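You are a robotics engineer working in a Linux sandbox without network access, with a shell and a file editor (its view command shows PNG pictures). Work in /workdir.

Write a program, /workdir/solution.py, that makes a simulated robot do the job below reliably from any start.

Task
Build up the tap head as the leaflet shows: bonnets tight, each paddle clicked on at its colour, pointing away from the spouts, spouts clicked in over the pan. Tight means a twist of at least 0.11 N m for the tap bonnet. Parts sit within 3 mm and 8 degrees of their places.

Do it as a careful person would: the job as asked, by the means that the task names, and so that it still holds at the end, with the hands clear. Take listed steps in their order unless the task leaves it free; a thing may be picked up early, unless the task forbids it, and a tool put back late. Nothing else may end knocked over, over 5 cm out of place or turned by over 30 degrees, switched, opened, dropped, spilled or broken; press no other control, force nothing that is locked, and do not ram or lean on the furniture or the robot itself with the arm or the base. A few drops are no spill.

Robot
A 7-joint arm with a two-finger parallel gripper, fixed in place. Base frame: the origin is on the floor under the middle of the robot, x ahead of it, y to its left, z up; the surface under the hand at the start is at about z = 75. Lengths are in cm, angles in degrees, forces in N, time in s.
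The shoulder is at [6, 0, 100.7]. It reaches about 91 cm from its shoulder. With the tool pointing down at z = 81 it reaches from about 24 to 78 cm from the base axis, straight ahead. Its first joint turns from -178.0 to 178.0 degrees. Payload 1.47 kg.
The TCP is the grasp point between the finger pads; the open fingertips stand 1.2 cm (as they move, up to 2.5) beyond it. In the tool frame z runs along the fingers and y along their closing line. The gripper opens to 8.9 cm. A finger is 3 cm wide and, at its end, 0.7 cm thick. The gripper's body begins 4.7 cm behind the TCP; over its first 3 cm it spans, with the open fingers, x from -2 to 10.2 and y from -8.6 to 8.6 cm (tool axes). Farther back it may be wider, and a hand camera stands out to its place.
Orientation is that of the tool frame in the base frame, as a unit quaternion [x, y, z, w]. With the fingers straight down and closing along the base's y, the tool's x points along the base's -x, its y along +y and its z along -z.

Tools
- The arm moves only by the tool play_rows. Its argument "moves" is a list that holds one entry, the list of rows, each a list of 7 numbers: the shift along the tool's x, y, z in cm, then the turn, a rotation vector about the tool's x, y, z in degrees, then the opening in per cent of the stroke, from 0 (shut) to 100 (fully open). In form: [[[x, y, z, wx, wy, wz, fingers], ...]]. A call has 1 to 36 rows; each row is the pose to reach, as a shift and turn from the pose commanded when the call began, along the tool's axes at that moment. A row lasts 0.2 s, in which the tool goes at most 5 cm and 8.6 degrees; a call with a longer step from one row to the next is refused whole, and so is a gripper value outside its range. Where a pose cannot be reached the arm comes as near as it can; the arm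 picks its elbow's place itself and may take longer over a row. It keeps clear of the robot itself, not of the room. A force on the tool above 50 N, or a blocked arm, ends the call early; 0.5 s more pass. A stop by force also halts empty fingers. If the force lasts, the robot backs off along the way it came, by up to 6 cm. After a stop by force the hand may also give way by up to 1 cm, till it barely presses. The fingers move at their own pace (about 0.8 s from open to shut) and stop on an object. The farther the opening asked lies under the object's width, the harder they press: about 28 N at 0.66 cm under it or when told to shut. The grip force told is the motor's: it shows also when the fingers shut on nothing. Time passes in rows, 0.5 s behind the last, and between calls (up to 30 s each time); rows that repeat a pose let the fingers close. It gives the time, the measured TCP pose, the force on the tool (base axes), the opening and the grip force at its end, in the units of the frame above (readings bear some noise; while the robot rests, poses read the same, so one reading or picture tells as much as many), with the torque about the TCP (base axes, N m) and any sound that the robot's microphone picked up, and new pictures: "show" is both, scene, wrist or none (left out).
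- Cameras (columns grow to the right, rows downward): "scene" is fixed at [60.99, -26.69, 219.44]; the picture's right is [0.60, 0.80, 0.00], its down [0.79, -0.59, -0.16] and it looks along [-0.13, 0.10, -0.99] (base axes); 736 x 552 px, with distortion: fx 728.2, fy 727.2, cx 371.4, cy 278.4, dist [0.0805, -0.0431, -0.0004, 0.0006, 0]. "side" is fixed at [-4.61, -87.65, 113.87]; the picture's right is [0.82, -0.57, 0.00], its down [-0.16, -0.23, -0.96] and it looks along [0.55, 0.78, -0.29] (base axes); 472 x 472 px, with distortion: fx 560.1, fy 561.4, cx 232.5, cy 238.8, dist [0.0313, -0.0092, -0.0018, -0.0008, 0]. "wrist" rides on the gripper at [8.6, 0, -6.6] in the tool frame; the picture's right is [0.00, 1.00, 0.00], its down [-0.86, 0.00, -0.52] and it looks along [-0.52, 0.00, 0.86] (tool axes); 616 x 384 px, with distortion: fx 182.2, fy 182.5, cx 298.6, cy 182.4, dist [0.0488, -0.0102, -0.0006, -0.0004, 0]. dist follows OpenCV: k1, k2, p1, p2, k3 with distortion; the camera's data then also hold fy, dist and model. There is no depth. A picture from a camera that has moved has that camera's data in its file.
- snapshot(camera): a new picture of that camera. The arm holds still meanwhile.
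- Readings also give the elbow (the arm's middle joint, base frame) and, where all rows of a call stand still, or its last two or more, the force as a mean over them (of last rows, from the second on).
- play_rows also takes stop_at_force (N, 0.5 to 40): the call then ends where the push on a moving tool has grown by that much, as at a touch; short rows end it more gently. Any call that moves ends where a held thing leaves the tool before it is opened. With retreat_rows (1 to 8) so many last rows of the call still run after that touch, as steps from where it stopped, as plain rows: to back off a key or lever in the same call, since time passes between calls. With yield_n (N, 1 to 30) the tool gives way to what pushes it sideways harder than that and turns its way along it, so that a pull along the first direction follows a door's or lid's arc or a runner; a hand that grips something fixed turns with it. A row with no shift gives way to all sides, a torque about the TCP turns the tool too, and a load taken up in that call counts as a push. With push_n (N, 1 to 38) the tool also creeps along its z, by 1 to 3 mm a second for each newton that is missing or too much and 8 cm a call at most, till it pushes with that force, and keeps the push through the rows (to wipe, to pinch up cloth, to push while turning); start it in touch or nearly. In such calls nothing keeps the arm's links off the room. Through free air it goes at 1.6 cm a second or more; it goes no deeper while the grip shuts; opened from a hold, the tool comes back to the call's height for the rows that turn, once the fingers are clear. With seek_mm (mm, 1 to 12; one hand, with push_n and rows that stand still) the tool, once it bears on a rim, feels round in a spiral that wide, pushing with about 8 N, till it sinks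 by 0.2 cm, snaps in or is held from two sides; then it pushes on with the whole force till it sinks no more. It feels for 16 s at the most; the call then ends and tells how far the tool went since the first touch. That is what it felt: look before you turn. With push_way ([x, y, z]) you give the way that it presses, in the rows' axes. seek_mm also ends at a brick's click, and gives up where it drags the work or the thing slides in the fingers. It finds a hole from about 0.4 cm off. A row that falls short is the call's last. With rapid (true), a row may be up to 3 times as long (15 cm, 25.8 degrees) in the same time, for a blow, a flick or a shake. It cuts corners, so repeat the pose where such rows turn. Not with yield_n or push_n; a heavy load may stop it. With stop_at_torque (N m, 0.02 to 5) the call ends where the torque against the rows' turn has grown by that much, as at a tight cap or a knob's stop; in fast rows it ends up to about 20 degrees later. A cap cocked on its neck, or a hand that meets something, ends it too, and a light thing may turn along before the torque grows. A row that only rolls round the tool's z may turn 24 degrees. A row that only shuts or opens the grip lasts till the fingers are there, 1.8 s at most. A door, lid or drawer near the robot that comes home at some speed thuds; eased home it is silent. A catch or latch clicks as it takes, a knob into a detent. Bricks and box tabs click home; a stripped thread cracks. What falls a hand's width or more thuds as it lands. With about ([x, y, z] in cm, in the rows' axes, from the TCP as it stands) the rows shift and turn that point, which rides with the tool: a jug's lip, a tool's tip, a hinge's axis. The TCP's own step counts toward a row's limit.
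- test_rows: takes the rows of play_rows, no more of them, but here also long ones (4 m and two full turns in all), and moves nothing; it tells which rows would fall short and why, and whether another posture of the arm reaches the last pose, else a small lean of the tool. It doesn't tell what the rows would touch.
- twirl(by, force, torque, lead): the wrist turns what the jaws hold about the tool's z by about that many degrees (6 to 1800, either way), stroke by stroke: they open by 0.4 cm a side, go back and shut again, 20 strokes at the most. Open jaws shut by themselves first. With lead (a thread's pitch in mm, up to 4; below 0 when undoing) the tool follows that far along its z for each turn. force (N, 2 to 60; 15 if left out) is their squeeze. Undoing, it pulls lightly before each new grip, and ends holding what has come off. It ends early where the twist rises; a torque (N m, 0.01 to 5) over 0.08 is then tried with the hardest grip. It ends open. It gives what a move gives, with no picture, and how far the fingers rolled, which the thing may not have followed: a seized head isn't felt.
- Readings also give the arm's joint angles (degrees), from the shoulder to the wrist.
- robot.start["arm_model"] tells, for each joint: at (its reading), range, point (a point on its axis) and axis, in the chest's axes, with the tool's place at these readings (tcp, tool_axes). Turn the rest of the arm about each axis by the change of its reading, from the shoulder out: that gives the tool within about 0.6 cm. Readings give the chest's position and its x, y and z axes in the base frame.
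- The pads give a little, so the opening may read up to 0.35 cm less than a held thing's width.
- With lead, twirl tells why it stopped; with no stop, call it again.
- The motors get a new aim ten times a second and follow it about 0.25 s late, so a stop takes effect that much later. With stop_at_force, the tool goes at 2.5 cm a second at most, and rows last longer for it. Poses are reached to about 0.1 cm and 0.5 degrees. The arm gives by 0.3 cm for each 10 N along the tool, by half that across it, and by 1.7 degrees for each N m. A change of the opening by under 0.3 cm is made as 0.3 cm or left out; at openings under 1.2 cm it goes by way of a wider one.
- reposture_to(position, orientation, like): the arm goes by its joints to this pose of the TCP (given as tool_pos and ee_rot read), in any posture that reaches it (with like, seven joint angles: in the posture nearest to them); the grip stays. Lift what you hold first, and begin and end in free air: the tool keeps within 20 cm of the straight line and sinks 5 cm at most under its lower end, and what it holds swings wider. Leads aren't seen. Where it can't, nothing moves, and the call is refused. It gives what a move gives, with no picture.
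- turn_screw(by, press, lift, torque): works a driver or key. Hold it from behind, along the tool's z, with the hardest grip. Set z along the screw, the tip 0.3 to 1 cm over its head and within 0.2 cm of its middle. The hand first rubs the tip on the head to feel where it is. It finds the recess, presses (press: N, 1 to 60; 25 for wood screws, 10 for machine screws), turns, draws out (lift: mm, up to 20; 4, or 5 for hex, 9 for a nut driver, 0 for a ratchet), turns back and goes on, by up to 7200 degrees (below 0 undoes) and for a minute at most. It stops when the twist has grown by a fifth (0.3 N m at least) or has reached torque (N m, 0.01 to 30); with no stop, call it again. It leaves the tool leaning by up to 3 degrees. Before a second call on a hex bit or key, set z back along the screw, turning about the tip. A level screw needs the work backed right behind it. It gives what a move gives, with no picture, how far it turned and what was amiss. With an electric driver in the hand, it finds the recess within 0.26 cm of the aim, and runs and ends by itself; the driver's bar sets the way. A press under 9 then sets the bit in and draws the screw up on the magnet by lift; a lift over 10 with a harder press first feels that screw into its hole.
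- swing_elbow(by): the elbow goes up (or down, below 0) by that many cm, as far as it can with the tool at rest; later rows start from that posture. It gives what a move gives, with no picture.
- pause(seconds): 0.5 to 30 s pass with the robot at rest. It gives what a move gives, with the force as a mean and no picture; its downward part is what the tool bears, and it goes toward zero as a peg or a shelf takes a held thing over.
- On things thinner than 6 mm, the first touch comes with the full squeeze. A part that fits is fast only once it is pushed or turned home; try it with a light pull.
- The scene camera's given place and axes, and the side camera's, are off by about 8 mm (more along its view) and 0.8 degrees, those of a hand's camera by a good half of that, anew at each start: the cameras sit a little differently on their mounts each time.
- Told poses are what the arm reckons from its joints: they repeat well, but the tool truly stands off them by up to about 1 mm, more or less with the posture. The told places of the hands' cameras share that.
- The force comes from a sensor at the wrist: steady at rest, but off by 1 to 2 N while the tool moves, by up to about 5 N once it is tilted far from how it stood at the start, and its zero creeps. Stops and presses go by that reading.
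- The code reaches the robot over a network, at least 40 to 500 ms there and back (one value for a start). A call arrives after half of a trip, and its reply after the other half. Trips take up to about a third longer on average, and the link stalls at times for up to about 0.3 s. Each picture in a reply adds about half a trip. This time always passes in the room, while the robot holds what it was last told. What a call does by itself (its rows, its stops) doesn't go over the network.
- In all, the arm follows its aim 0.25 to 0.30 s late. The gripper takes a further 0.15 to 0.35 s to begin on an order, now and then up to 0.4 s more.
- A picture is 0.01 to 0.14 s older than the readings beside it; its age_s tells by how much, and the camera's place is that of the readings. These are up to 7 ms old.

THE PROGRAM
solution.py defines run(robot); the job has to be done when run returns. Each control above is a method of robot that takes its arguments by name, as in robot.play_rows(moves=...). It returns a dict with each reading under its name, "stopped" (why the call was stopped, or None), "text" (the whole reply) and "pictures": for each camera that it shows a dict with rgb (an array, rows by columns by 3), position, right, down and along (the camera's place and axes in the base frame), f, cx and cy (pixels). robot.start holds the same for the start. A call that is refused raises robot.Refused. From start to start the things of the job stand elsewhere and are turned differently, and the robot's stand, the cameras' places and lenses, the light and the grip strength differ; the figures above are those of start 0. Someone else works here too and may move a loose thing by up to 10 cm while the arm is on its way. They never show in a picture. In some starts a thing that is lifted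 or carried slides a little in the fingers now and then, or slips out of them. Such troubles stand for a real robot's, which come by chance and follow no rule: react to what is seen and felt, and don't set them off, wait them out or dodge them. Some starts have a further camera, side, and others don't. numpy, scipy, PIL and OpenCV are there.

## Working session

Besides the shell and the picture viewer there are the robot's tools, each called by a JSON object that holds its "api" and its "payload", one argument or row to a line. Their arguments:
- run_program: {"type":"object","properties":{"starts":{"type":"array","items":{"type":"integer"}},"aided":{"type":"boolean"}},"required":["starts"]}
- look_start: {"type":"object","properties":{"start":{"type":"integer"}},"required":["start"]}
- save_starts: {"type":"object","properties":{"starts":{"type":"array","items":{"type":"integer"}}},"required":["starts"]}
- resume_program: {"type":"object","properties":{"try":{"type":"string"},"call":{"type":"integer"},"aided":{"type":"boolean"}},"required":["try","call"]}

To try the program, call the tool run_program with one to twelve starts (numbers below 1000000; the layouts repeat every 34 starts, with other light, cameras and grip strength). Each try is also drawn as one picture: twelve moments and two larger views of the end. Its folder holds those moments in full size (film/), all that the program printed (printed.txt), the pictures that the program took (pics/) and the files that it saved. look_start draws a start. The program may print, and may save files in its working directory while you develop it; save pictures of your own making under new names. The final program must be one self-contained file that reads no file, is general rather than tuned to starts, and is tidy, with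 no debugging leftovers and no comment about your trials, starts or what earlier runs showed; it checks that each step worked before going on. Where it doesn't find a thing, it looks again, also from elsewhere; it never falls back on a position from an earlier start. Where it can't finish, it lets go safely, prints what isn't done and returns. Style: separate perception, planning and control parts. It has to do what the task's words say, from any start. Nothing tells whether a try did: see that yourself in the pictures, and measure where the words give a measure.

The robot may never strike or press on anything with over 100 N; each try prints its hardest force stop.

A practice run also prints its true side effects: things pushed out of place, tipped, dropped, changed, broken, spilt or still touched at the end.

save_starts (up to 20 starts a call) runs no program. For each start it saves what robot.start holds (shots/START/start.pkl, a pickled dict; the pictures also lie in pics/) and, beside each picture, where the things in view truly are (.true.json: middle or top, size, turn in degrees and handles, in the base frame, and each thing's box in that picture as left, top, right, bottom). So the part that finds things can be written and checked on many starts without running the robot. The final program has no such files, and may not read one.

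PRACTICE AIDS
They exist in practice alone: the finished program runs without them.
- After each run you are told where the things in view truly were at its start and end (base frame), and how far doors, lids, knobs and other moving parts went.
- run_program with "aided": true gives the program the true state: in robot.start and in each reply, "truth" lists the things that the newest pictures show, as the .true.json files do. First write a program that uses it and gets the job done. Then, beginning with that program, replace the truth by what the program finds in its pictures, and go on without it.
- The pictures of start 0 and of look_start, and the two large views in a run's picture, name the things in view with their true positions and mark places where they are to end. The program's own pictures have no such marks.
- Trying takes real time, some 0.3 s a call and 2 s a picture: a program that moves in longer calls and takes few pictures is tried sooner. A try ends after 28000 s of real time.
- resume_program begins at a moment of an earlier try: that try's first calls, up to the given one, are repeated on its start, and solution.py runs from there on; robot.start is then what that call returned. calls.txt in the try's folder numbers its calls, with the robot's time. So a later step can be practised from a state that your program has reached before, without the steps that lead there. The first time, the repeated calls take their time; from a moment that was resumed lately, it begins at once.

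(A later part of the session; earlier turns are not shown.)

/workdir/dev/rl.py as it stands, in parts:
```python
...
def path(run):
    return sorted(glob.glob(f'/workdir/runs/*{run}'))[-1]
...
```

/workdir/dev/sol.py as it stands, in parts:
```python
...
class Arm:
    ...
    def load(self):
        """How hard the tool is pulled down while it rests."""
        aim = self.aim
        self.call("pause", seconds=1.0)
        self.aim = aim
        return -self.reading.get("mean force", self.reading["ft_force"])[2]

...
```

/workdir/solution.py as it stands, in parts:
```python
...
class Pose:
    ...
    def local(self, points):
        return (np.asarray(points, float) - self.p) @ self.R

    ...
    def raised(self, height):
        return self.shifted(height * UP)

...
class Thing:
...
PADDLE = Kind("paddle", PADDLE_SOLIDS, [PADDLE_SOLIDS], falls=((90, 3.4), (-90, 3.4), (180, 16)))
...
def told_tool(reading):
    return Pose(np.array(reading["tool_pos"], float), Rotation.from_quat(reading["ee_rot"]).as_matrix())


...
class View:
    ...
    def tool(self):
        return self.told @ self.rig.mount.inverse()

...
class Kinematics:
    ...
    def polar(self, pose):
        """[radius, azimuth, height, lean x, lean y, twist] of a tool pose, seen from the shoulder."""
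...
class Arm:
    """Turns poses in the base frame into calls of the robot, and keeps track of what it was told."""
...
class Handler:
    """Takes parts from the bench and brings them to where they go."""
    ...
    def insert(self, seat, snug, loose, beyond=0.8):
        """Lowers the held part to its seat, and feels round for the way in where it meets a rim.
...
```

View /workdir/runs/043_start247/film.png

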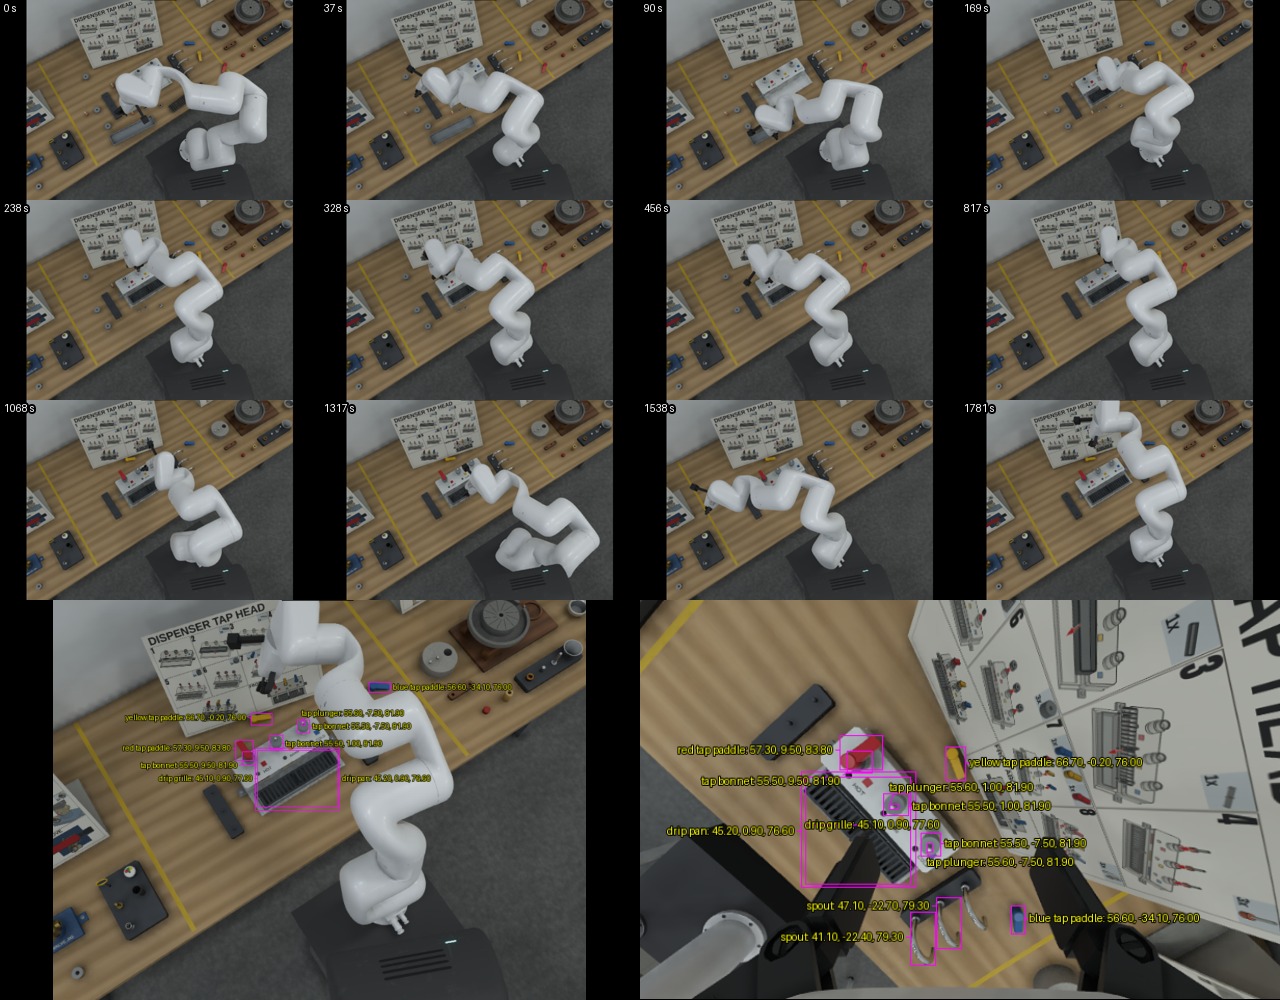

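View /workdir/runs/043_start244/film.png

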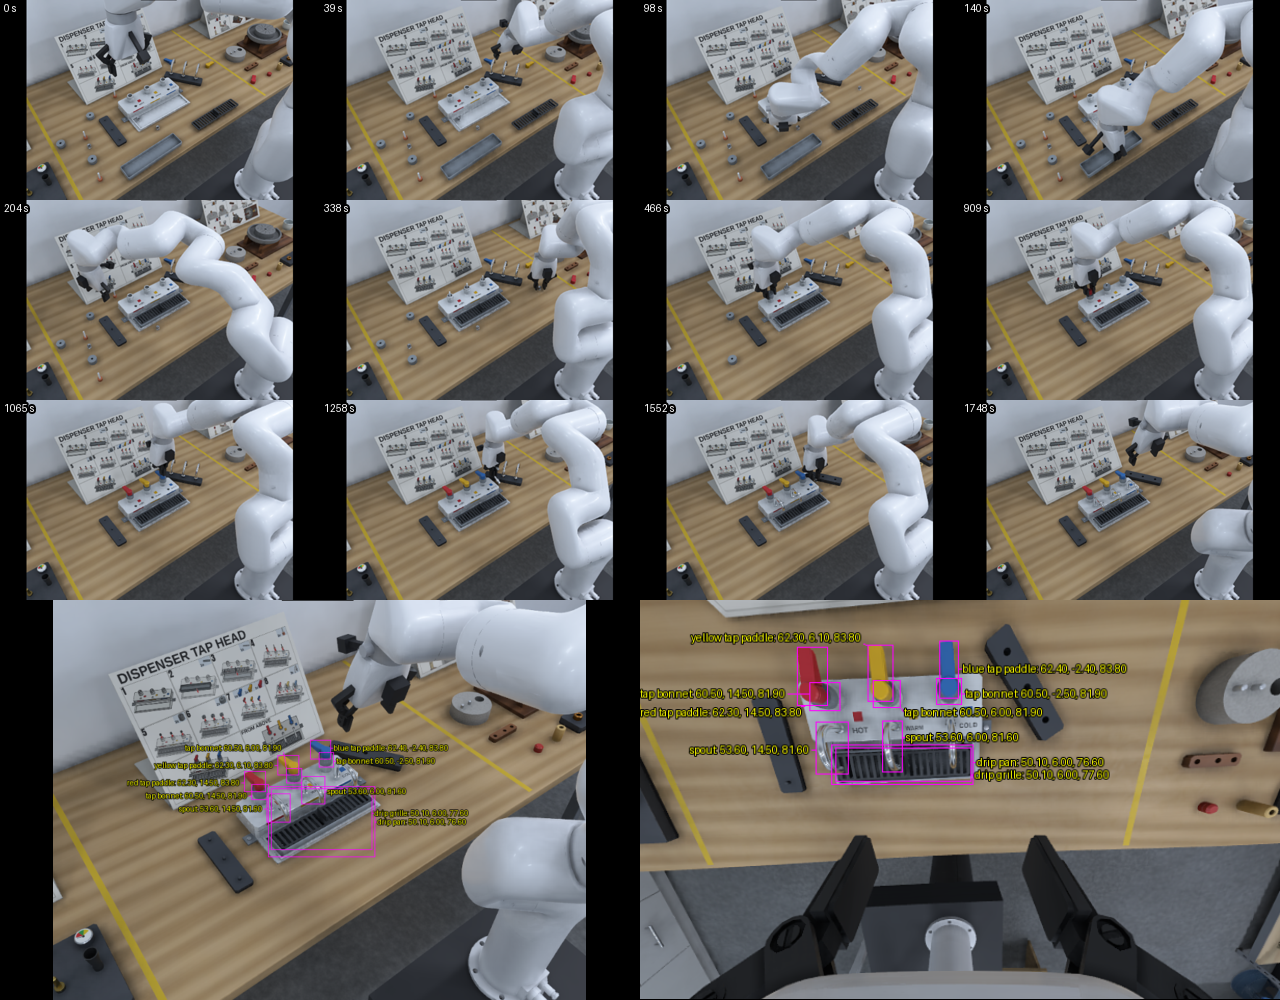

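```bash
cd /workdir && ls runs/043_start247; wc -l runs/043_start247/calls.txt; grep -n "push_n" runs/043_start247/calls.txt | cut -c1-120 | tail -12; sed -n 1,3p runs/043_start247/calls.txt | cut -c1-300; cat dev/calls.py; cat dev/stuck.py
```

```text
calls.txt
film
film.png
pics
printed.txt
solution.py
845 runs/043_start247/calls.txt
1 0.1 s snapshot
2 3.8 s reposture_to
3 5.5 s play_rows
from rl import *
run,a,b=sys.argv[1],int(sys.argv[2]),int(sys.argv[3])
log,vs,rig,head=setup(run); kin=Kinematics(log[0][2])
for i in range(a,b+1):
    n,kw,r,w=log[i]
    if 'tool_pos' not in r: print(i,n,w[-60:]); continue
    m=kw.get('moves',[[]])[0]
    print(i,n,len(m),np.round(m[-1],1).tolist() if m else '',{k:v for k,v in kw.items() if k not in('moves','push_way')} or '','H',head.pose.local(r['tool_pos']).round(1).tolist(),'op',r['opening'],'F',r['ft_force'],'J',np.round(r['joint angles']).astype(int).tolist() if len(sys.argv)>4 else '',str(r['stopped'] or '')[:60],w[-50:])
"""how often a fallen part has no grasp"""
from dry import *
import collections
def state(f,stage):
    st=load_stock(f); run=os.path.basename(f)[6:-6]; kin=Kinematics(load(run)[0][2]); h=st.head
    order=[PAN,GRILLE,PLUNGER,SPRING,BONNET,PADDLE,SPOUT]; done=order[:order.index(stage)]
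    src=[t for t in st.loose if t.kind is stage and abs(h.pose.local(t.pose.p)[1])<42.5 and h.pose.local(t.pose.p)[0]<20]
    st.loose=[t for t in st.loose if t.kind not in done]
    for k in done:
        if k in (PAN,GRILLE): st.fixed.append(Thing(k,h.spot(POCKET_X,0,POCKET_Z if k is PAN else GRILLE_Z)))
        else: st.fixed+=[Thing(k,h.spot(0,y,{PLUNGER:PLUNGER_Z,SPRING:SPRING_Z,BONNET:THREAD_END_Z,PADDLE:PADDLE_Z}[k])) for y in VALVE_YS]
    return st,kin,src
def one(a):
    f,name,n=a; kind=KINDS[name]; st,kin,src=state(f,kind); rng=np.random.default_rng(1); res=[]
    base=list(st.loose)
    while len(res)<n:
        s=src[rng.integers(len(src))]; st.loose=[t for t in base if t is not s]
        where='near' if rng.random()<.6 else 'head'
        c=s.pose.p+np.r_[rng.normal(0,3.5,2),0] if where=='near' else st.head.pose.at([rng.uniform(-17,10),rng.uniform(-19,19),0])
        rest=rng.integers(0 if kind is not SPOUT else 1,len(kind.rests))
        t=Thing(kind,kind.laid(rest,Pose.flat(c[0],c[1],75,rng.uniform(0,360))),witnesses=[1],support=.5)
        P=Planner(kin,st,None); pts=skin(t.solids,.4)
        if P.space.room(pts,75.0,coarse=False)<0:
            hs=floor_height(pts,st.things,{x.kind for x in st.things})
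            if hs.max()>79.3 or (hs>75.1).mean()<.3 or P.space.room(pts+5*UP,75.0,coarse=False)<0: continue
            t.pose=t.pose.raised(hs.max()-75)
            for _ in range(2): t.pose=lodged(t,st.things)
            if Thing(kind,t.pose).rest!=rest or (floor_height(skin(t.solids,.4),st.things,{x.kind for x in st.things},.2)-skin(t.solids,.4)[:,2]).max()>.3: continue
            where+='/on'
        st.loose.append(t); P=Planner(kin,st,t); plan=P.to_free_spot(t)
        ok='ok' if plan else 'drag' if hasattr(P,'to_drag') and P.to_drag(t) else 'nograsp' if not any(P.grasps(t)) else 'nogoal'
        res.append((where,ok,os.path.basename(f)[6:-6],st.head.pose.local(t.middle).round().tolist(),int(rest)))
    return res
if __name__=='__main__':
    from multiprocessing import Pool
    cv2.setNumThreads(1)
    fs={int(f.split('start')[1].split('_')[0])%34:f for f in sorted(glob.glob('/tmp/stock_*_0.pkl'))}
    for name in sys.argv[2:]:
        with Pool(2) as p: R=sum(p.map(one,[(fs[k],name,int(sys.argv[1])) for k in sorted(fs)[::3]]),[])
        c=collections.defaultdict(collections.Counter)
        for r in R: c[r[0]][r[1]]+=1
        print(name,{k:dict(v) for k,v in sorted(c.items())})
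        print('  ',[(r[0],r[1][2],*map(int,r[3]),r[4]) for r in R if r[1].startswith('no')][:14])
```

```bash
cd /workdir && awk '$2>=880 && $2<=1010' runs/043_start247/calls.txt | awk '{printf "%s:%s:%s ", $1,$2,substr($4,1,4)}'; echo; ls runs/043_start247/pics | grep png | sed -n '1,3p;95,135p' | tr '\n' ' '; python -c "
import json;d=json.load(open('runs/043_start247/pics/'+sorted(__import__('os').listdir('runs/043_start247/pics'))[20].replace('png','json')));print(d)"
```

```text
337:880.4:play 338:881.9:play 339:883.6:play 340:889.1:play 341:892.3:play 342:895.0:play 343:896.4:play 344:900.9:play 345:903.2:play 346:903.4:snap 347:905.4:play 348:910.2:play 349:912.7:play 350:912.9:snap 351:917.5:play 352:919.5:play 353:921.0:play 354:922.0:play 355:923.8:swin 356:929.5:play 357:931.9:play 358:932.1:snap 359:933.3:play 360:935.1:play 361:944.5:play 362:945.7:play 363:953.2:play 364:954.6:play 365:962.7:play 366:964.0:play 367:965.1:play 368:967.1:play 369:984.4:play 370:985.6:play 371:1002.5:play 372:1004.4:play 
000_scene.png 000_side.png 000_wrist.png 446_wrist.png 449_wrist.png 451_wrist.png 453_wrist.png 456_wrist.png 458_wrist.png 460_wrist.png 462_wrist.png 464_wrist.png 466_wrist.png 468_wrist.png 472_wrist.png 474_wrist.png 476_wrist.png 478_wrist.png 480_wrist.png 483_wrist.png 486_wrist.png 488_wrist.png 490_wrist.png 492_wrist.png 494_wrist.png 496_wrist.png 498_wrist.png 500_wrist.png 502_wrist.png 504_wrist.png 508_wrist.png 510_wrist.png 512_wrist.png 514_wrist.png 516_wrist.png 518_wrist.png 520_wrist.png 522_wrist.png 524_wrist.png 526_wrist.png 529_wrist.png 531_wrist.png 533_wrist.png 535_wrist.png {'position': [63.51, 9.33, 94.32], 'right': [0.6293, -0.7772, -0.0022], 'down': [-0.5384, -0.4379, 0.7199], 'along': [-0.5605, -0.4519, -0.6941], 'f': 182.2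, 'cx': 298.6, 'cy': 182.4, 'fy': 182.5, 'dist': [0.0488, -0.0102, -0.0006, -0.0004, 0], 'model': 'radial', 'age_s': 0.018}
```

```bash
cd /workdir && awk '$1>=372 && $1<=410' runs/043_start247/calls.txt | awk '{printf "%s:%s:%s ", $1,$2,substr($4,1,4)}'; echo; ls runs/043_start247/pics | grep png | awk -F_ '$1>320 && $1<420' | tr '\n' ' '; python - <<'E'
import cv2,numpy as np,glob,os
fs=[f for f in sorted(glob.glob('runs/043_start247/pics/*_wrist.png')) if 344<int(os.path.basename(f)[:3])<400]
ims=[]
for f in fs[:9]:
    im=cv2.imread(f)[60:330,130:490]; im=np.clip(im*1.5,0,255).astype(np.uint8); cv2.putText(im,os.path.basename(f)[:3],(5,20),0,.6,(0,255,0),2); ims.append(im)
while len(ims)%3: ims.append(ims[0]*0)
cv2.imwrite('v/a.png',np.vstack([np.hstack(ims[k:k+3]) for k in range(0,len(ims),3)]))
E
```

```text
372:1004.4:play 373:1014.2:play 374:1015.7:play 375:1016.8:play 376:1019.5:play 377:1031.1:play 378:1032.3:play 379:1039.4:play 380:1041.1:play 381:1042.4:play 382:1044.6:play 383:1047.1:play 384:1047.3:snap 385:1048.7:play 386:1050.0:play 387:1051.3:play 388:1051.5:snap 389:1052.9:play 390:1053.1:snap 391:1055.0:play 392:1055.1:snap 393:1056.8:play 394:1057.0:snap 395:1064.3:play 396:1064.5:snap 397:1066.3:play 398:1066.4:snap 399:1068.5:play 400:1068.6:snap 401:1070.8:play 402:1071.0:snap 403:1073.0:play 404:1073.1:snap 405:1074.2:swin 406:1076.1:play 407:1076.3:snap 408:1078.1:play 409:1078.3:snap 410:1080.4:play 
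325_wrist.png 328_wrist.png 334_wrist.png 342_wrist.png 345_wrist.png 360_wrist.png 363_wrist.png 370_wrist.png 379_wrist.png 381_wrist.png 391_wrist.png 396_wrist.png 404_wrist.png 
```

View /workdir/v/a.png

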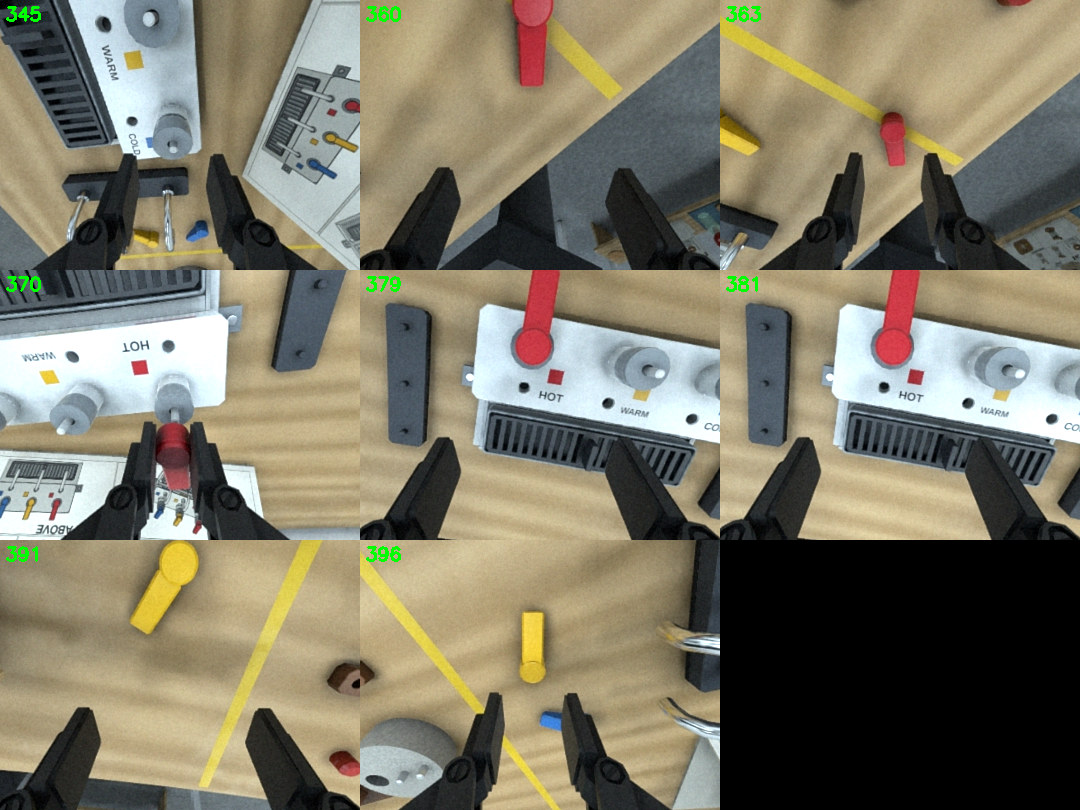

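```bash
cd /workdir && ls runs/043_start247/pics | grep png | awk -F_ '$1>395 && $1<450' | tr '\n' ' '; python - <<'E'
import cv2,numpy as np,glob,os
fs=[f for f in sorted(glob.glob('runs/043_start247/pics/*_wrist.png')) if 369<int(os.path.basename(f)[:3])<436]
ims=[]
for f in [fs[0]]+[f for f in fs if int(os.path.basename(f)[:3])>400][:3]:
    big=len(ims)<2
    im=cv2.imread(f); im=cv2.resize(im[150:310,200:400],None,fx=3,fy=3,interpolation=cv2.INTER_CUBIC) if big else cv2.resize(im[:, 68:548],(600,480)); im=np.clip(im*1.5,0,255).astype(np.uint8); cv2.putText(im,os.path.basename(f)[:3],(5,20),0,.6,(0,255,0),2); ims.append(im)
cv2.imwrite('v/a.png',np.vstack([np.hstack(ims[k:k+2]) for k in range(0,len(ims),2)]))
E
cat dev/inhand.py | head -50
```

```text
396_wrist.png 404_wrist.png 432_wrist.png 436_wrist.png 438_wrist.png 440_wrist.png 442_wrist.png 444_wrist.png 446_wrist.png 449_wrist.png """in-hand truth at the pictures taken while holding (aided runs)"""
from rl import *
import sys
def held_truth(v):
    T=[t for t in v.truth or [] if np.linalg.norm(np.array(t['centre'])-v.tool.at([0,0,2.5]))<4.5]
    return min(T,key=lambda t:np.linalg.norm(np.array(t['centre'])-v.tool.at([0,0,2.5]))) if T else None
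if __name__=='__main__':
  for run in sys.argv[1:]:
    if run=='all': continue
    log=load(run); vs,rig=views(log); seq=[]
    for v in vs:
        w=('>>>'+v.where).split('>')[-2]
        if w in('take','carry') and 'grip_force' in log[v.i-1][2]:
            t=held_truth(v)
            first='set_grip' in log[v.i-1][3]
            if first: seq.append([])
            elif w=='take' and 'travel' in log[v.i-1][3]: continue
            if seq: seq[-1].append((v.i,t and t['name'],None if t is None else v.tool.local(t['centre']),t and t['tilt'],log[v.i-1][2]['opening']))
    for s in seq:
        P=np.array([x[2] if x[2] is not None else [9,9,9] for x in s])
        if 'all' in sys.argv or np.abs(P-P[0]).max()>.16 or np.ptp([x[3] or 0 for x in s])>3 or len(s)<3:
            print(run,s[0][0],s[0][1],' | '.join(f"{p.round(2).tolist()} t{x[3]} w{x[4]}" for p,x in zip(P,s)))
  File "<stdin>", line 7, in <module>
    return _nx.concatenate(arrs, 0, dtype=dtype, casting=casting)
           ~~~~~~~~~~~~~~~^^^^^^^^^^^^^^^^^^^^^^^^^^^^^^^^^^^^^^^
ValueError: all the input array dimensions except for the concatenation axis must match exactly, but along dimension 1, the array at index 0 has size 1200 and the array at index 1 has size 600
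```

View /workdir/v/a.png

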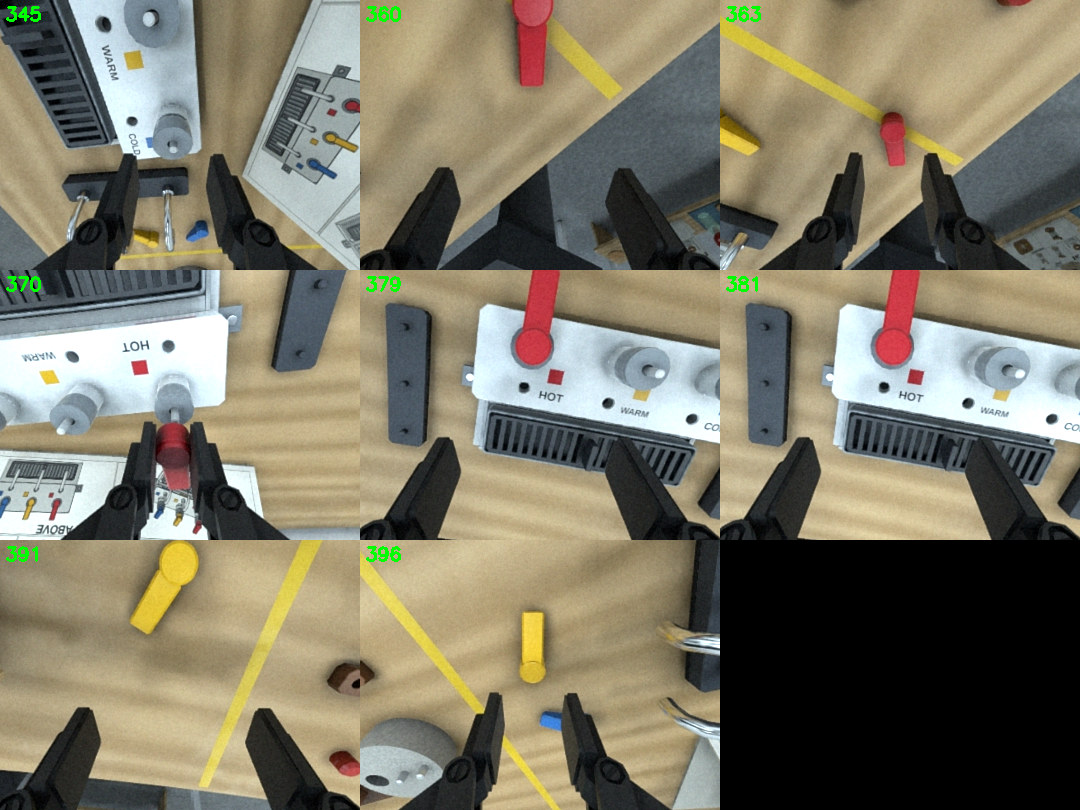

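```bash
cd /workdir && python - <<'E'
import cv2,numpy as np,glob,os
ims=[]
for n in (370,404,432,436):
    f=f'runs/043_start247/pics/{n}_wrist.png'; big=len(ims)<2
    im=cv2.imread(f); im=cv2.resize(im[150:310,200:400],None,fx=3,fy=3,interpolation=cv2.INTER_CUBIC) if big else cv2.resize(im[:, 68:548],(600,480)); im=np.clip(im*1.5,0,255).astype(np.uint8); cv2.putText(im,str(n),(5,20),0,.6,(0,255,0),2); ims.append(im)
cv2.imwrite('v/a.png',np.vstack([np.hstack(ims[k:k+2]) for k in range(0,len(ims),2)]))
E
```

```text
(no output)
```

View /workdir/v/a.png

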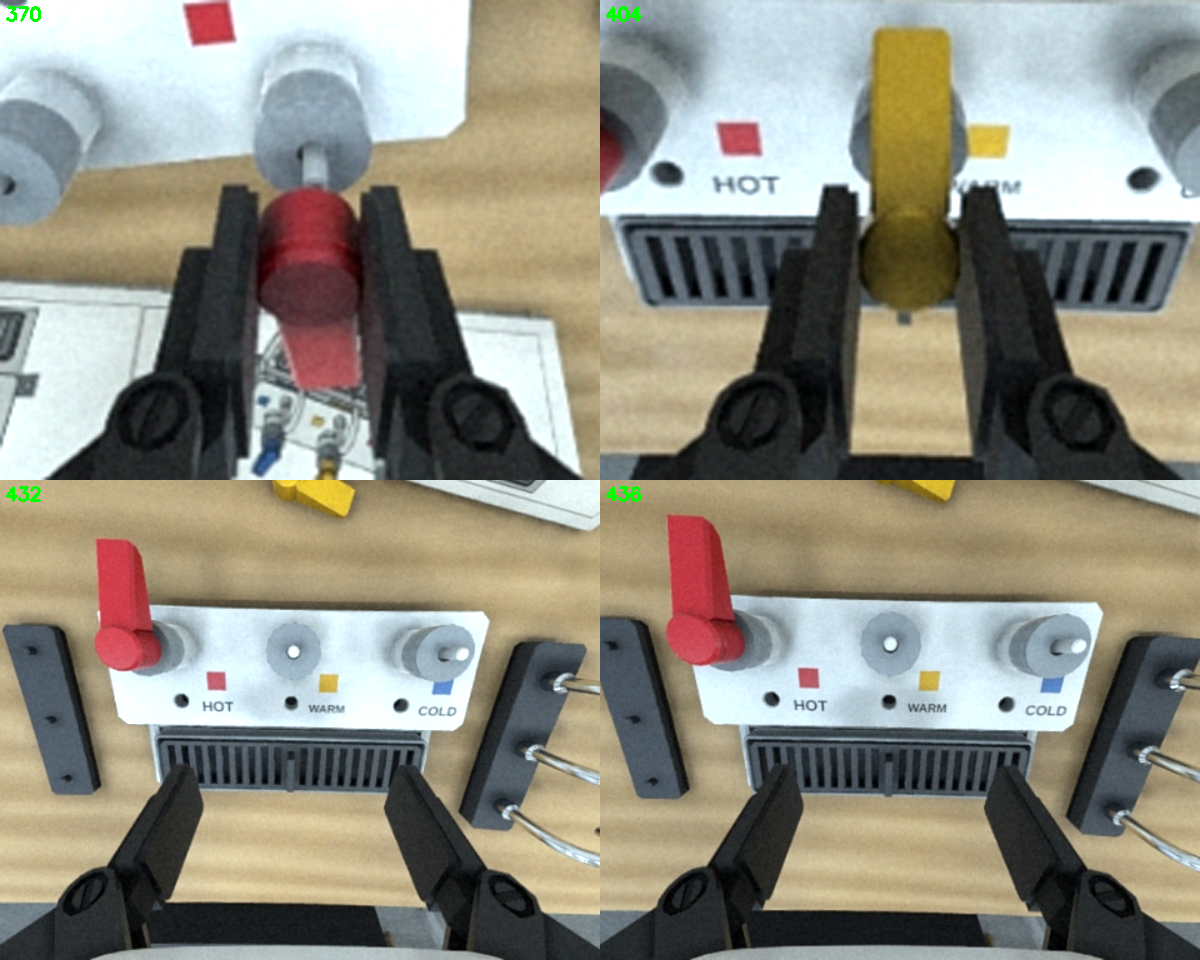

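{"api": "save_starts", "payload": {
  "starts": [247]
}}

```text
shots/247: start.pkl, pics/000_scene.true.json, pics/000_wrist.true.json, pics/000_side.true.json
```

```bash
cd /workdir && cp solution.py dev/final_043.py && cat dev/build.py; cat > dev/exp247.py <<'E'

import pickle as _pk
def run(robot):
    now = robot.start; robot.start = _pk.load(open('/workdir/shots/247/start.pkl', 'rb')); arm = Arm(robot); robot.start = now
    arm.reading = now; arm.aim = told_tool(now); arm.grip = 2.16 - 1.3
    seat = arm.aim.raised(-2.6)
    def show(tag):
        r = arm.robot.snapshot(camera='wrist'); tool = arm.pose
        t = [t for t in r['truth'] if 'yellow' in t['name']]
        t = t and t[0]
        print(tag, 'tool-seat', (tool.p - seat.p).round(2), 'op', arm.opening, 'F', arm.reading['ft_force'], t and (t['centre'], tool.local(np.array(t['centre'])).round(2), t['yaw'], t['tilt'], t['foot_top_z']), str(arm.reading['stopped'])[:110])
    print('seat', seat.p, arm.kinematics.polar(seat).round()); show('start')
    hands = Handler(arm, None); hands.part = Thing(PADDLE, seat)
    press, feel = arm.press, arm.feel
    def pressing(*a, **k): press(*a, **k); show('pressed')
    def feeling(*a, **k): r = feel(*a, **k); show('felt'); return r
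    arm.press, arm.feel = pressing, feeling
    try: hands.insert(seat, 0.3, 0.85); print('in')
    except Trouble as e: print(e)
E
python dev/build.py dev/exp247.py
```

```text
import glob,sys,re
parts=[open(f).read().strip('\n') for f in sorted(glob.glob('/workdir/src/*.py'))]
s='\n\n\n'.join(parts)+'\n'
open('/workdir/dev/sol.py','w').write(s)
if 'lib' not in sys.argv:
    if 'final' in sys.argv:
        s=''.join(l for l in s.splitlines(True) if not l.rstrip().endswith('# DEV'))
    for a in sys.argv[1:]:
        if a.endswith('.py'): s+='\n'+open(a).read()
    if 'final' not in sys.argv: s+=open('/workdir/dev/shim.py').read()
    open('/workdir/solution.py','w').write(s)
```

{"api": "resume_program", "payload": {
  "try": "043_start247",
  "call": 357,
  "aided": true
}}

```text
start 247: the program ran to its end; ended at 1000 s after 23 calls; force stops 0; side effects: taps lever warm is still touched; picture: runs/045_start247/film.png
truly, at the start (base frame, cm): drip pan middle [30.9, 19.9, 76.0], turned -96.0 degrees; drip grille middle [30.2, -14.1, 76.6], turned -86.0 degrees; tap plunger middle [38.8, 15.4, 77.3], turned -26.0 degrees; tap spring middle [37.6, 7.9, 75.7], turned 64.0 degrees; tap plunger middle [57.7, 16.5, 77.3], turned 123.0 degrees; tap spring middle [34.3, 0.5, 75.7], turned 151.0 degrees; tap plunger middle [51.6, 35.8, 77.3], turned -4.0 degrees; tap spring middle [38.5, 11.6, 75.7], turned -68.0 degrees; tap bonnet middle [39.7, 29.7, 75.9], turned 126.0 degrees; red tap paddle middle [33.3, -41.3, 76.0], turned 40.0 degrees; spout middle [41.1, -22.4, 79.3], turned -3.0 degrees; tap bonnet middle [50.5, 30.1, 75.9], turned -136.0 degrees; yellow tap paddle middle [46.6, -34.0, 76.0], turned 66.0 degrees; spout middle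 [47.1, -22.7, 79.3], turned -3.0 degrees; tap bonnet middle [70.5, 26.0, 75.9], turned -77.0 degrees; blue tap paddle middle [56.6, -34.1, 76.0], turned 149.0 degrees
truly, at the end (base frame, cm): drip pan middle [45.2, 0.9, 76.6], turned -90.0 degrees; drip grille middle [45.1, 0.9, 77.6], turned -90.0 degrees; tap plunger middle [55.5, 1.0, 81.9], turned -52.0 degrees; tap spring middle [55.4, 1.1, 81.6], turned 21.0 degrees; tap plunger middle [55.6, -7.5, 81.9], turned 30.0 degrees; tap spring middle [55.5, 9.5, 81.6], turned 167.0 degrees; tap plunger middle [55.5, 9.6, 81.9], turned -26.0 degrees; tap spring middle [55.5, -7.5, 81.6], turned -101.0 degrees; tap bonnet middle [55.5, 9.5, 81.9], turned 106.0 degrees; red tap paddle middle [57.3, 9.5, 83.8], turned -90.0 degrees; spout middle [41.1, -22.4, 79.3], turned -3.0 degrees; tap bonnet middle [55.5, 1.0, 81.9], turned -171.0 degrees; yellow tap paddle middle [57.3, 1.0, 84.0], turned -89.0 degrees; spout middle [47.1, -22.7, 79.3], turned -3.0 degrees; tap bonnet middle [55.5, -7.5, 81.9], turned -83.0 degrees; blue tap paddle middle [56.6, -34.1, 76.0], turned 149.0 degrees
real 39 cpu 1 | [23] in
```

```bash
cd /workdir && cut -c1-260 runs/045_start247/out.txt
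```

```text
[0] seat [55.37  1.06 85.6 ] [ 49.   1.  86.   0.   0. 179.]
[1] start tool-seat [0.  0.  2.6] op 2.2 F [-0.1, -0.6, -0.3] ([56.7, 1.1, 84.9], array([ 1.34, -0.02,  3.3 ]), -91.0, 29, [82.6, 87.2]) None
[3] felt tool-seat [0.08 0.   2.38] op 2.2 F [0.0, -0.7, 0.3] ([56.8, 1.1, 84.7], array([ 1.36, -0.02,  3.28]), -91.0, 29, [82.4, 86.9]) stopped in row 5: the force on the tool changed by as much as was asked; the commanded pose now lies on the ro
[3]   down 2.38
[5] pressed tool-seat [ 0.93 -0.23  1.71] op 2.2 F [-0.4, -0.6, 1.3] ([57.8, 0.9, 84.2], array([ 1.5 , -0.05,  3.11]), -90.0, 21, [82.3, 86.2]) stopped in row 4: it sank and bears again, or is held from two sides; the commanded pose is now the measured o
[5]   seek [ 0.93 -0.23  1.71] stopped in row 4: it sank and bears again, or is held from two sides; 
[7] felt tool-seat [ 0.94 -0.21  1.71] op 2.2 F [0.0, -0.4, 0.9] ([57.8, 0.9, 84.2], array([ 1.49, -0.03,  3.11]), -90.0, 21, [82.2, 86.2]) stopped in row 3: the force on the tool changed by as much as was asked; the commanded pose now lies on the ro
[7]   down 1.71
[9] pressed tool-seat [0.46 0.09 1.23] op 2.2 F [0.4, -1.4, 0.8] ([57.4, 1.2, 83.9], array([ 1.55, -0.06,  2.94]), -90.0, 16, [82.2, 85.6]) stopped in row 4: it sank and bears again, or is held from two sides; the commanded pose is now the measured o
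[9]   seek [0.46 0.09 1.23] stopped in row 4: it sank and bears again, or is held from two sides; 
[11] felt tool-seat [0.48 0.09 1.2 ] op 2.2 F [0.5, -1.3, 0.0] ([57.5, 1.2, 83.9], array([ 1.63, -0.06,  2.91]), -90.0, 16, [82.2, 85.6]) stopped in row 3: the force on the tool changed by as much as was asked; the commanded pose now lies on the ro
[11]   down 1.2
[13] pressed tool-seat [ 0.16 -0.13  0.96] op 2.2 F [0.4, -0.4, 0.1] ([57.3, 0.9, 84.0], array([1.72, 0.04, 2.59]), -89.0, 6, [82.7, 85.2]) stopped in row 4: it sank and bears again, or is held from two sides; the commanded pose is now the measured o
[13]   seek [ 0.16 -0.13  0.96] stopped in row 4: it sank and bears again, or is held from two sides; 
[17] felt tool-seat [-0.41 -0.07  2.09] op 2.2 F [0.0, -0.4, 0.6] ([56.7, 1.1, 85.0], array([ 1.75, -0.09,  2.69]), -89.0, 7, [83.7, 86.3]) stopped in row 7: the force on the tool changed by as much as was asked; the commanded pose now lies on the ro
[17]   down 2.09
[19] pressed tool-seat [ 0.17 -0.11  0.74] op 2.16 F [0.1, 0.1, 0.8] ([57.3, 1.0, 83.9], array([ 1.75, -0.01,  2.45]), -89.0, 1, [82.9, 84.9]) stopped in row 4: it sank and bears again, or is held from two sides; the commanded pose is now the measured o
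[19]   seek [ 0.17 -0.11  0.74] stopped in row 4: it sank and bears again, or is held from two sides; 
[21] felt tool-seat [ 0.2  -0.1   0.74] op 2.16 F [0.3, -0.6, 0.6] ([57.4, 1.0, 83.9], array([1.81, 0.  , 2.45]), -89.0, 1, [82.9, 84.9]) stopped in row 3: the force on the tool changed by as much as was asked; the commanded pose now lies on the ro
[21]   down 0.74
[23] pressed tool-seat [ 0.1  -0.13  0.74] op 2.16 F [0.9, 0.5, 1.0] ([57.3, 1.0, 84.0], array([ 1.77, -0.01,  2.38]), -89.0, 2, [82.9, 85.0]) stopped in row 4: it sank and bears again, or is held from two sides; the commanded pose is now the measured o
[23]   seek [ 0.1  -0.13  0.74] stopped in row 4: it sank and bears again, or is held from two sides; 
[23] in
```

```bash
cd /workdir && ls /tmp/stock_*_0.pkl | sed 's/.*stock_//' | tr '\n' ' '; cat src/05_kinds.py | sed -n 1,154p; grep -n "HAND_BODY" -B22 -A6 src/00_head.py src/10_view.py | sed -n 1,70p
```

```text
014_start10_0.pkl 014_start1_0.pkl 015_start34_0.pkl 015_start36_0.pkl 015_start39_0.pkl 015_start45_0.pkl 015_start48_0.pkl 015_start50_0.pkl 015_start55_0.pkl 015_start58_0.pkl 015_start59_0.pkl 015_start62_0.pkl 015_start66_0.pkl 016_start0_0.pkl 016_start1_0.pkl 017_start78_0.pkl 017_start79_0.pkl 017_start80_0.pkl 017_start82_0.pkl 017_start83_0.pkl 017_start87_0.pkl 017_start89_0.pkl 017_start92_0.pkl 017_start93_0.pkl 017_start96_0.pkl 018_start102_0.pkl 018_start107_0.pkl 018_start112_0.pkl 018_start113_0.pkl 018_start116_0.pkl 018_start134_0.pkl 019_start104_0.pkl 019_start105_0.pkl 019_start107_0.pkl 019_start108_0.pkl 019_start109_0.pkl 019_start110_0.pkl 019_start114_0.pkl 019_start115_0.pkl 019_start117_0.pkl 019_start118_0.pkl 020_start107_0.pkl 020_start116_0.pkl 021_start0_0.pkl 021_start105_0.pkl 021_start115_0.pkl 021_start1_0.pkl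 022_start136_0.pkl 022_start137_0.pkl 022_start138_0.pkl 022_start139_0.pkl 022_start140_0.pkl 022_start141_0.pkl 022_start142_0.pkl 022_start143_0.pkl 023_start145_0.pkl 023_start153_0.pkl 023_start154_0.pkl 023_start156_0.pkl 023_start158_0.pkl 023_start159_0.pkl 023_start162_0.pkl 023_start163_0.pkl 023_start165_0.pkl 023_start169_0.pkl 027_start178_0.pkl 027_start179_0.pkl 028_start187_0.pkl 028_start188_0.pkl 028_start189_0.pkl 028_start190_0.pkl 028_start191_0.pkl 028_start192_0.pkl 028_start193_0.pkl 

def tube(path, radius):
    """Convex pieces of a round tube along a path in the x-z plane."""
    path = np.asarray(path, float)
    along = np.gradient(path, axis=0)
    hoops = [ring(radius, 0, 12) @ turn([0, np.degrees(np.arctan2(dx, dz)), 0]).T + point
             for point, (dx, _, dz) in zip(path, along)]
    return [np.vstack(pair) for pair in zip(hoops, hoops[1:])]


@dataclass(frozen=True, eq=False)
class Kind:
    """A sort of thing. Its frame stands under its axis and lies as the head's does once it is fitted."""
    name: str
    solids: list                                 # its bulk, in convex pieces
    looks: list                                  # groups of convex pieces whose outlines show as edges
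    round: bool = False                          # the same from all sides
    falls: tuple = ()                            # how it lies once it has fallen over: turns about x, then y
    ends: tuple = ((), ())                       # more groups, that show only from over its top and from under its foot

    @cached_property
    def height(self):
        return np.vstack(self.solids)[:, 2].max()

    @cached_property
    def overturn(self):
        """Its pose, in its own frame, with top and foot exchanged."""
        return Pose(self.height * UP, turn([0, 180, 0]))

    def looks_from(self, eye):
        """The groups whose outlines show from a point in its frame."""
        over, under = self.ends
        return [*self.looks, *(over if eye[2] > self.height else under if eye[2] < 0 else ())]

    @cached_property
    def size(self):
        """Half of its longest extent."""
        return np.ptp(np.vstack(self.solids), axis=0).max() / 2

    @cached_property
    def rests(self):
        """Its pose on a level surface for each way that it can lie; the first is upright."""
        turns = [turn([0, dip, 0]) @ turn([roll, 0, 0]) for roll, dip in ((0, 0),) + self.falls]
        return [Pose(-(np.vstack(self.solids) @ R[2]).min() * UP, R) for R in turns]

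    def laid(self, rest, spot):
        """Its pose when it lies in one of its rests, with its middle over a spot."""
        return spot @ self.rests[rest].shifted(Thing(self, self.rests[rest]).middle * [-1, -1, 0])


@dataclass(eq=False)
class Thing:
    kind: Kind
    pose: Pose
    colour: str = ""
    support: float = 0.0                         # how well pictures bear its pose out, 0 to 1
    taken_after: int = 0                         # how many pictures the album held when it was last picked up
    searches: int = 0                            # how often it has been sought in vain since
    witnesses: list = field(default_factory=list)    # the views that show it, if it lies where a look round would miss it

    @property
    def solids(self):
        return [self.pose.at(solid) for solid in self.kind.solids]

    @property
    def middle(self):
        corners = np.vstack(self.solids)
        return (corners.min(0) + corners.max(0)) / 2

    @property
    def bottom(self):
        return np.vstack(self.solids)[:, 2].min()

    @property
    def top(self):
        return np.vstack(self.solids)[:, 2].max()

    @property
    def name(self):
        return f"{self.colour} {self.kind.name}".strip()

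    @property
    def on_end(self):
        """Whether it stands on its foot or on its top."""
        return abs(self.pose.R[2, 2]) > 0.9

    @property
    def unrolled(self):
        """Its pose; a round one that lies is turned about its axis as it is in its kind's rests."""
        lies_round = self.kind.round and not self.on_end
        return self.pose @ Pose.flat(0, 0, 0, heading(self.pose.R[2]) - 90) if lies_round else self.pose

    @property
    def rest(self):
        """Which of its kind's rests it is nearest to."""
        return int(np.argmax([rest.R[2] @ self.unrolled.R[2] for rest in self.kind.rests]))

    @property
    def upright(self):
        return self.rest == 0

    def spot(self, floor):
        """The place under its middle on a level floor, turned as it is."""
        return Pose.flat(*self.middle[:2], floor, (self.unrolled @ self.kind.rests[self.rest].inverse()).yaw)

    def settled(self, floor):
        """The thing as it comes to lie when it is let go just over a level floor."""
        return replace(self, pose=self.kind.laid(self.rest, self.spot(floor)))


def face(half_x, half_y, z):
    return box((-half_x, half_x), (-half_y, half_y), (z,))


def slab(half_x, half_y, low, high):
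    return box((-half_x, half_x), (-half_y, half_y), (low, high))


def arch_point(angle, radius=3.0):
    """A point of a spout's arch, at an angle from its leg."""
    return radius * np.cos(np.radians(angle)) - 3.0, 0.0, 4.4 + radius * np.sin(np.radians(angle))


ARCH = np.array([arch_point(angle) for angle in np.linspace(0, 180, 9)])
SPOUT_SOLIDS = [cylinder(0.45, 0, 1.3), cylinder(0.8, 1.3, 2.5)] + tube([(0, 0, 2.5), (0, 0, 4.1), *ARCH, (-6, 0, 3.95)], 0.5)
PLUNGER_SOLIDS = [cylinder(0.8, 0, 1.0), cylinder(0.3, 1.0, 4.6)]
PADDLE_SOLIDS = [cylinder(1.08, 0, 1.85),
                 np.vstack([box((0.5,), (-0.8, 0.8), (0.08, 1.72)), box((4.72,), (-0.8, 0.8), (0.08, 0.82))])]

PAN = Kind("pan", [slab(2.8, 12.0, 0, 2.0)], [[face(2.77, 11.97, 2.0)]])
GRILLE = Kind("grille", [np.vstack([face(1.83, 10.05, 0), slab(2.35, 11.55, 1.5, 1.7)]), slab(1.6, 0.3, 1.7, 3.2)],
              [[face(2.35, 11.52, 1.65)]], falls=((0, 71), (0, -71), (0, 180)))
PLUNGER = Kind("plunger", PLUNGER_SOLIDS, [PLUNGER_SOLIDS], round=True, falls=((98, 0),))
SPRING = Kind("spring", [cylinder(0.7, 0, 1.5)], [[cylinder(0.7, 0, 1.5)], [ring(0.52, 1.5)]],
              round=True, falls=((90, 0),))
BONNET = Kind("bonnet", [cylinder(1.57, 0, 1.8)], [[cylinder(1.57, 0, 1.8)]], round=True, falls=((90, 0), (180, 0)),
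              ends=(([ring(1.57, 1.8)], [ring(0.38, 1.8)]), ([ring(1.57, 0)], [ring(1.25, 0)])))
PADDLE = Kind("paddle", PADDLE_SOLIDS, [PADDLE_SOLIDS], falls=((90, 3.4), (-90, 3.4), (180, 16)))
SPOUT = Kind("spout", SPOUT_SOLIDS, [SPOUT_SOLIDS[1:]], falls=((92.6, -1.2), (-92.6, -1.2)))
RACK = Kind("spout rack", [slab(2.0, 9.0, 0, 1.8)], [[face(2.0, 9.0, 1.8)]])
PEG_PLATE = Kind("peg plate", [slab(2.0, 8.0, 0, 1.0)], [[face(2.0, 8.0, 1.0)]])
RACK_HOLES, RACK_FLOOR = (-6.0, 0.0, 6.0), 0.5
SPOUT_LEAN = Pose(np.zeros(3), turn([0, -3, 0]))    # a spout leans toward its outlet in the rack's loose hole
BLOCK = box((-5.95, 2.7), (-13.4, 13.4), (0, DECK_Z))
LUGS = box((-6.05, -3.75), (-15.7, 15.7), (0, 0.3))
LUG_SCREWS = [cylinder(0.45, 0, 0.55) + [-4.9, y, 0] for y in (-14.6, 14.6)]
POCKET = [box((-13.6, -5.95), (-13.4, 13.4), (0, POCKET_Z))] + [box(x, y, (0, 1.25)) for x, y in (
    ((-13.6, -13.1), (-13.4, 13.4)), ((-7.2, -5.95), (-13.4, 13.4)),
    ((-13.6, -5.95), (-13.4, -12.1)), ((-13.6, -5.95), (12.1, 13.4)))]
VALVES = [cylinder(radius, DECK_Z, top) + [0, y, 0] for y in VALVE_YS for radius, top in ((1.5, 5.5), (1.18, NECK_Z))]
TAP_HEAD = Kind("tap head", [BLOCK, LUGS] + LUG_SCREWS + POCKET + VALVES, [])


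src/00_head.py-118-
src/00_head.py-119-def ring(radius, z, count=24):
src/00_head.py-120-    a = np.arange(count) * 2 * np.pi / count
src/00_head.py-121-    return np.stack([radius * np.cos(a), radius * np.sin(a), np.full(count, float(z))], 1)
src/00_head.py-122-
src/00_head.py-123-
src/00_head.py-124-def cylinder(radius, low, high):
src/00_head.py-125-    return np.vstack([ring(radius, low), ring(radius, high)])
src/00_head.py-126-
src/00_head.py-127-
src/00_head.py-128-def finger_solids(opening):
src/00_head.py-129-    """Convex pieces of the two fingers and their links, in the tool frame: end, shank, knuckle, link."""
src/00_head.py-130-    pad, tip = opening / 2, fingertip_reach(opening)
src/00_head.py-131-    elbow_y, elbow_z = 4.8 + 0.43 * opening, -3.0 - 0.24 * opening
src/00_head.py-132-    one = [box((-1.5, 1.5), (pad, pad + 0.7), (tip - 1.8, tip)),
src/00_head.py-133-           box((-1.5, 1.5), (pad, pad + 1.15), (tip - 5.4, tip - 1.8)),
src/00_head.py-134-           box((-1.8, 1.8), (pad + 0.3, pad + 1.6), (tip - 5.4, tip - 4.1)),
src/00_head.py-135-           np.vstack([box((-1.8, 1.8), (pad + 0.3, pad + 1.6), (tip - 5.2,)),
src/00_head.py-136-                      box((-1.8, 1.8), (elbow_y,), (elbow_z,)), box((-1.8, 1.8), (1.0, elbow_y), (-6.2,))])]
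src/00_head.py-137-    return one + [solid * [1, -1, 1] for solid in one]
src/00_head.py-138-
src/00_head.py-139-
src/00_head.py:140:HAND_BODY = [box((-2.5, 3.2), (-5.2, 5.2), (-14.5, -4.7)),       # palm
src/00_head.py-141-             box((-5.4, -2.5), (-1.9, 1.9), (-11.6, -7.2)),      # the box on its back
src/00_head.py-142-             box((7.2, 10.4), (-2.3, 2.3), (-9.7, -5.5)),        # camera
src/00_head.py-143-             box((3.2, 8.0), (-0.8, 0.8), (-12.5, -7.5)),        # its stalk
src/00_head.py-144-             cylinder(5.4, -17.0, -14.5), cylinder(4.8, -29.0, -17.0)]
src/00_head.py-145-
src/00_head.py-146-
```

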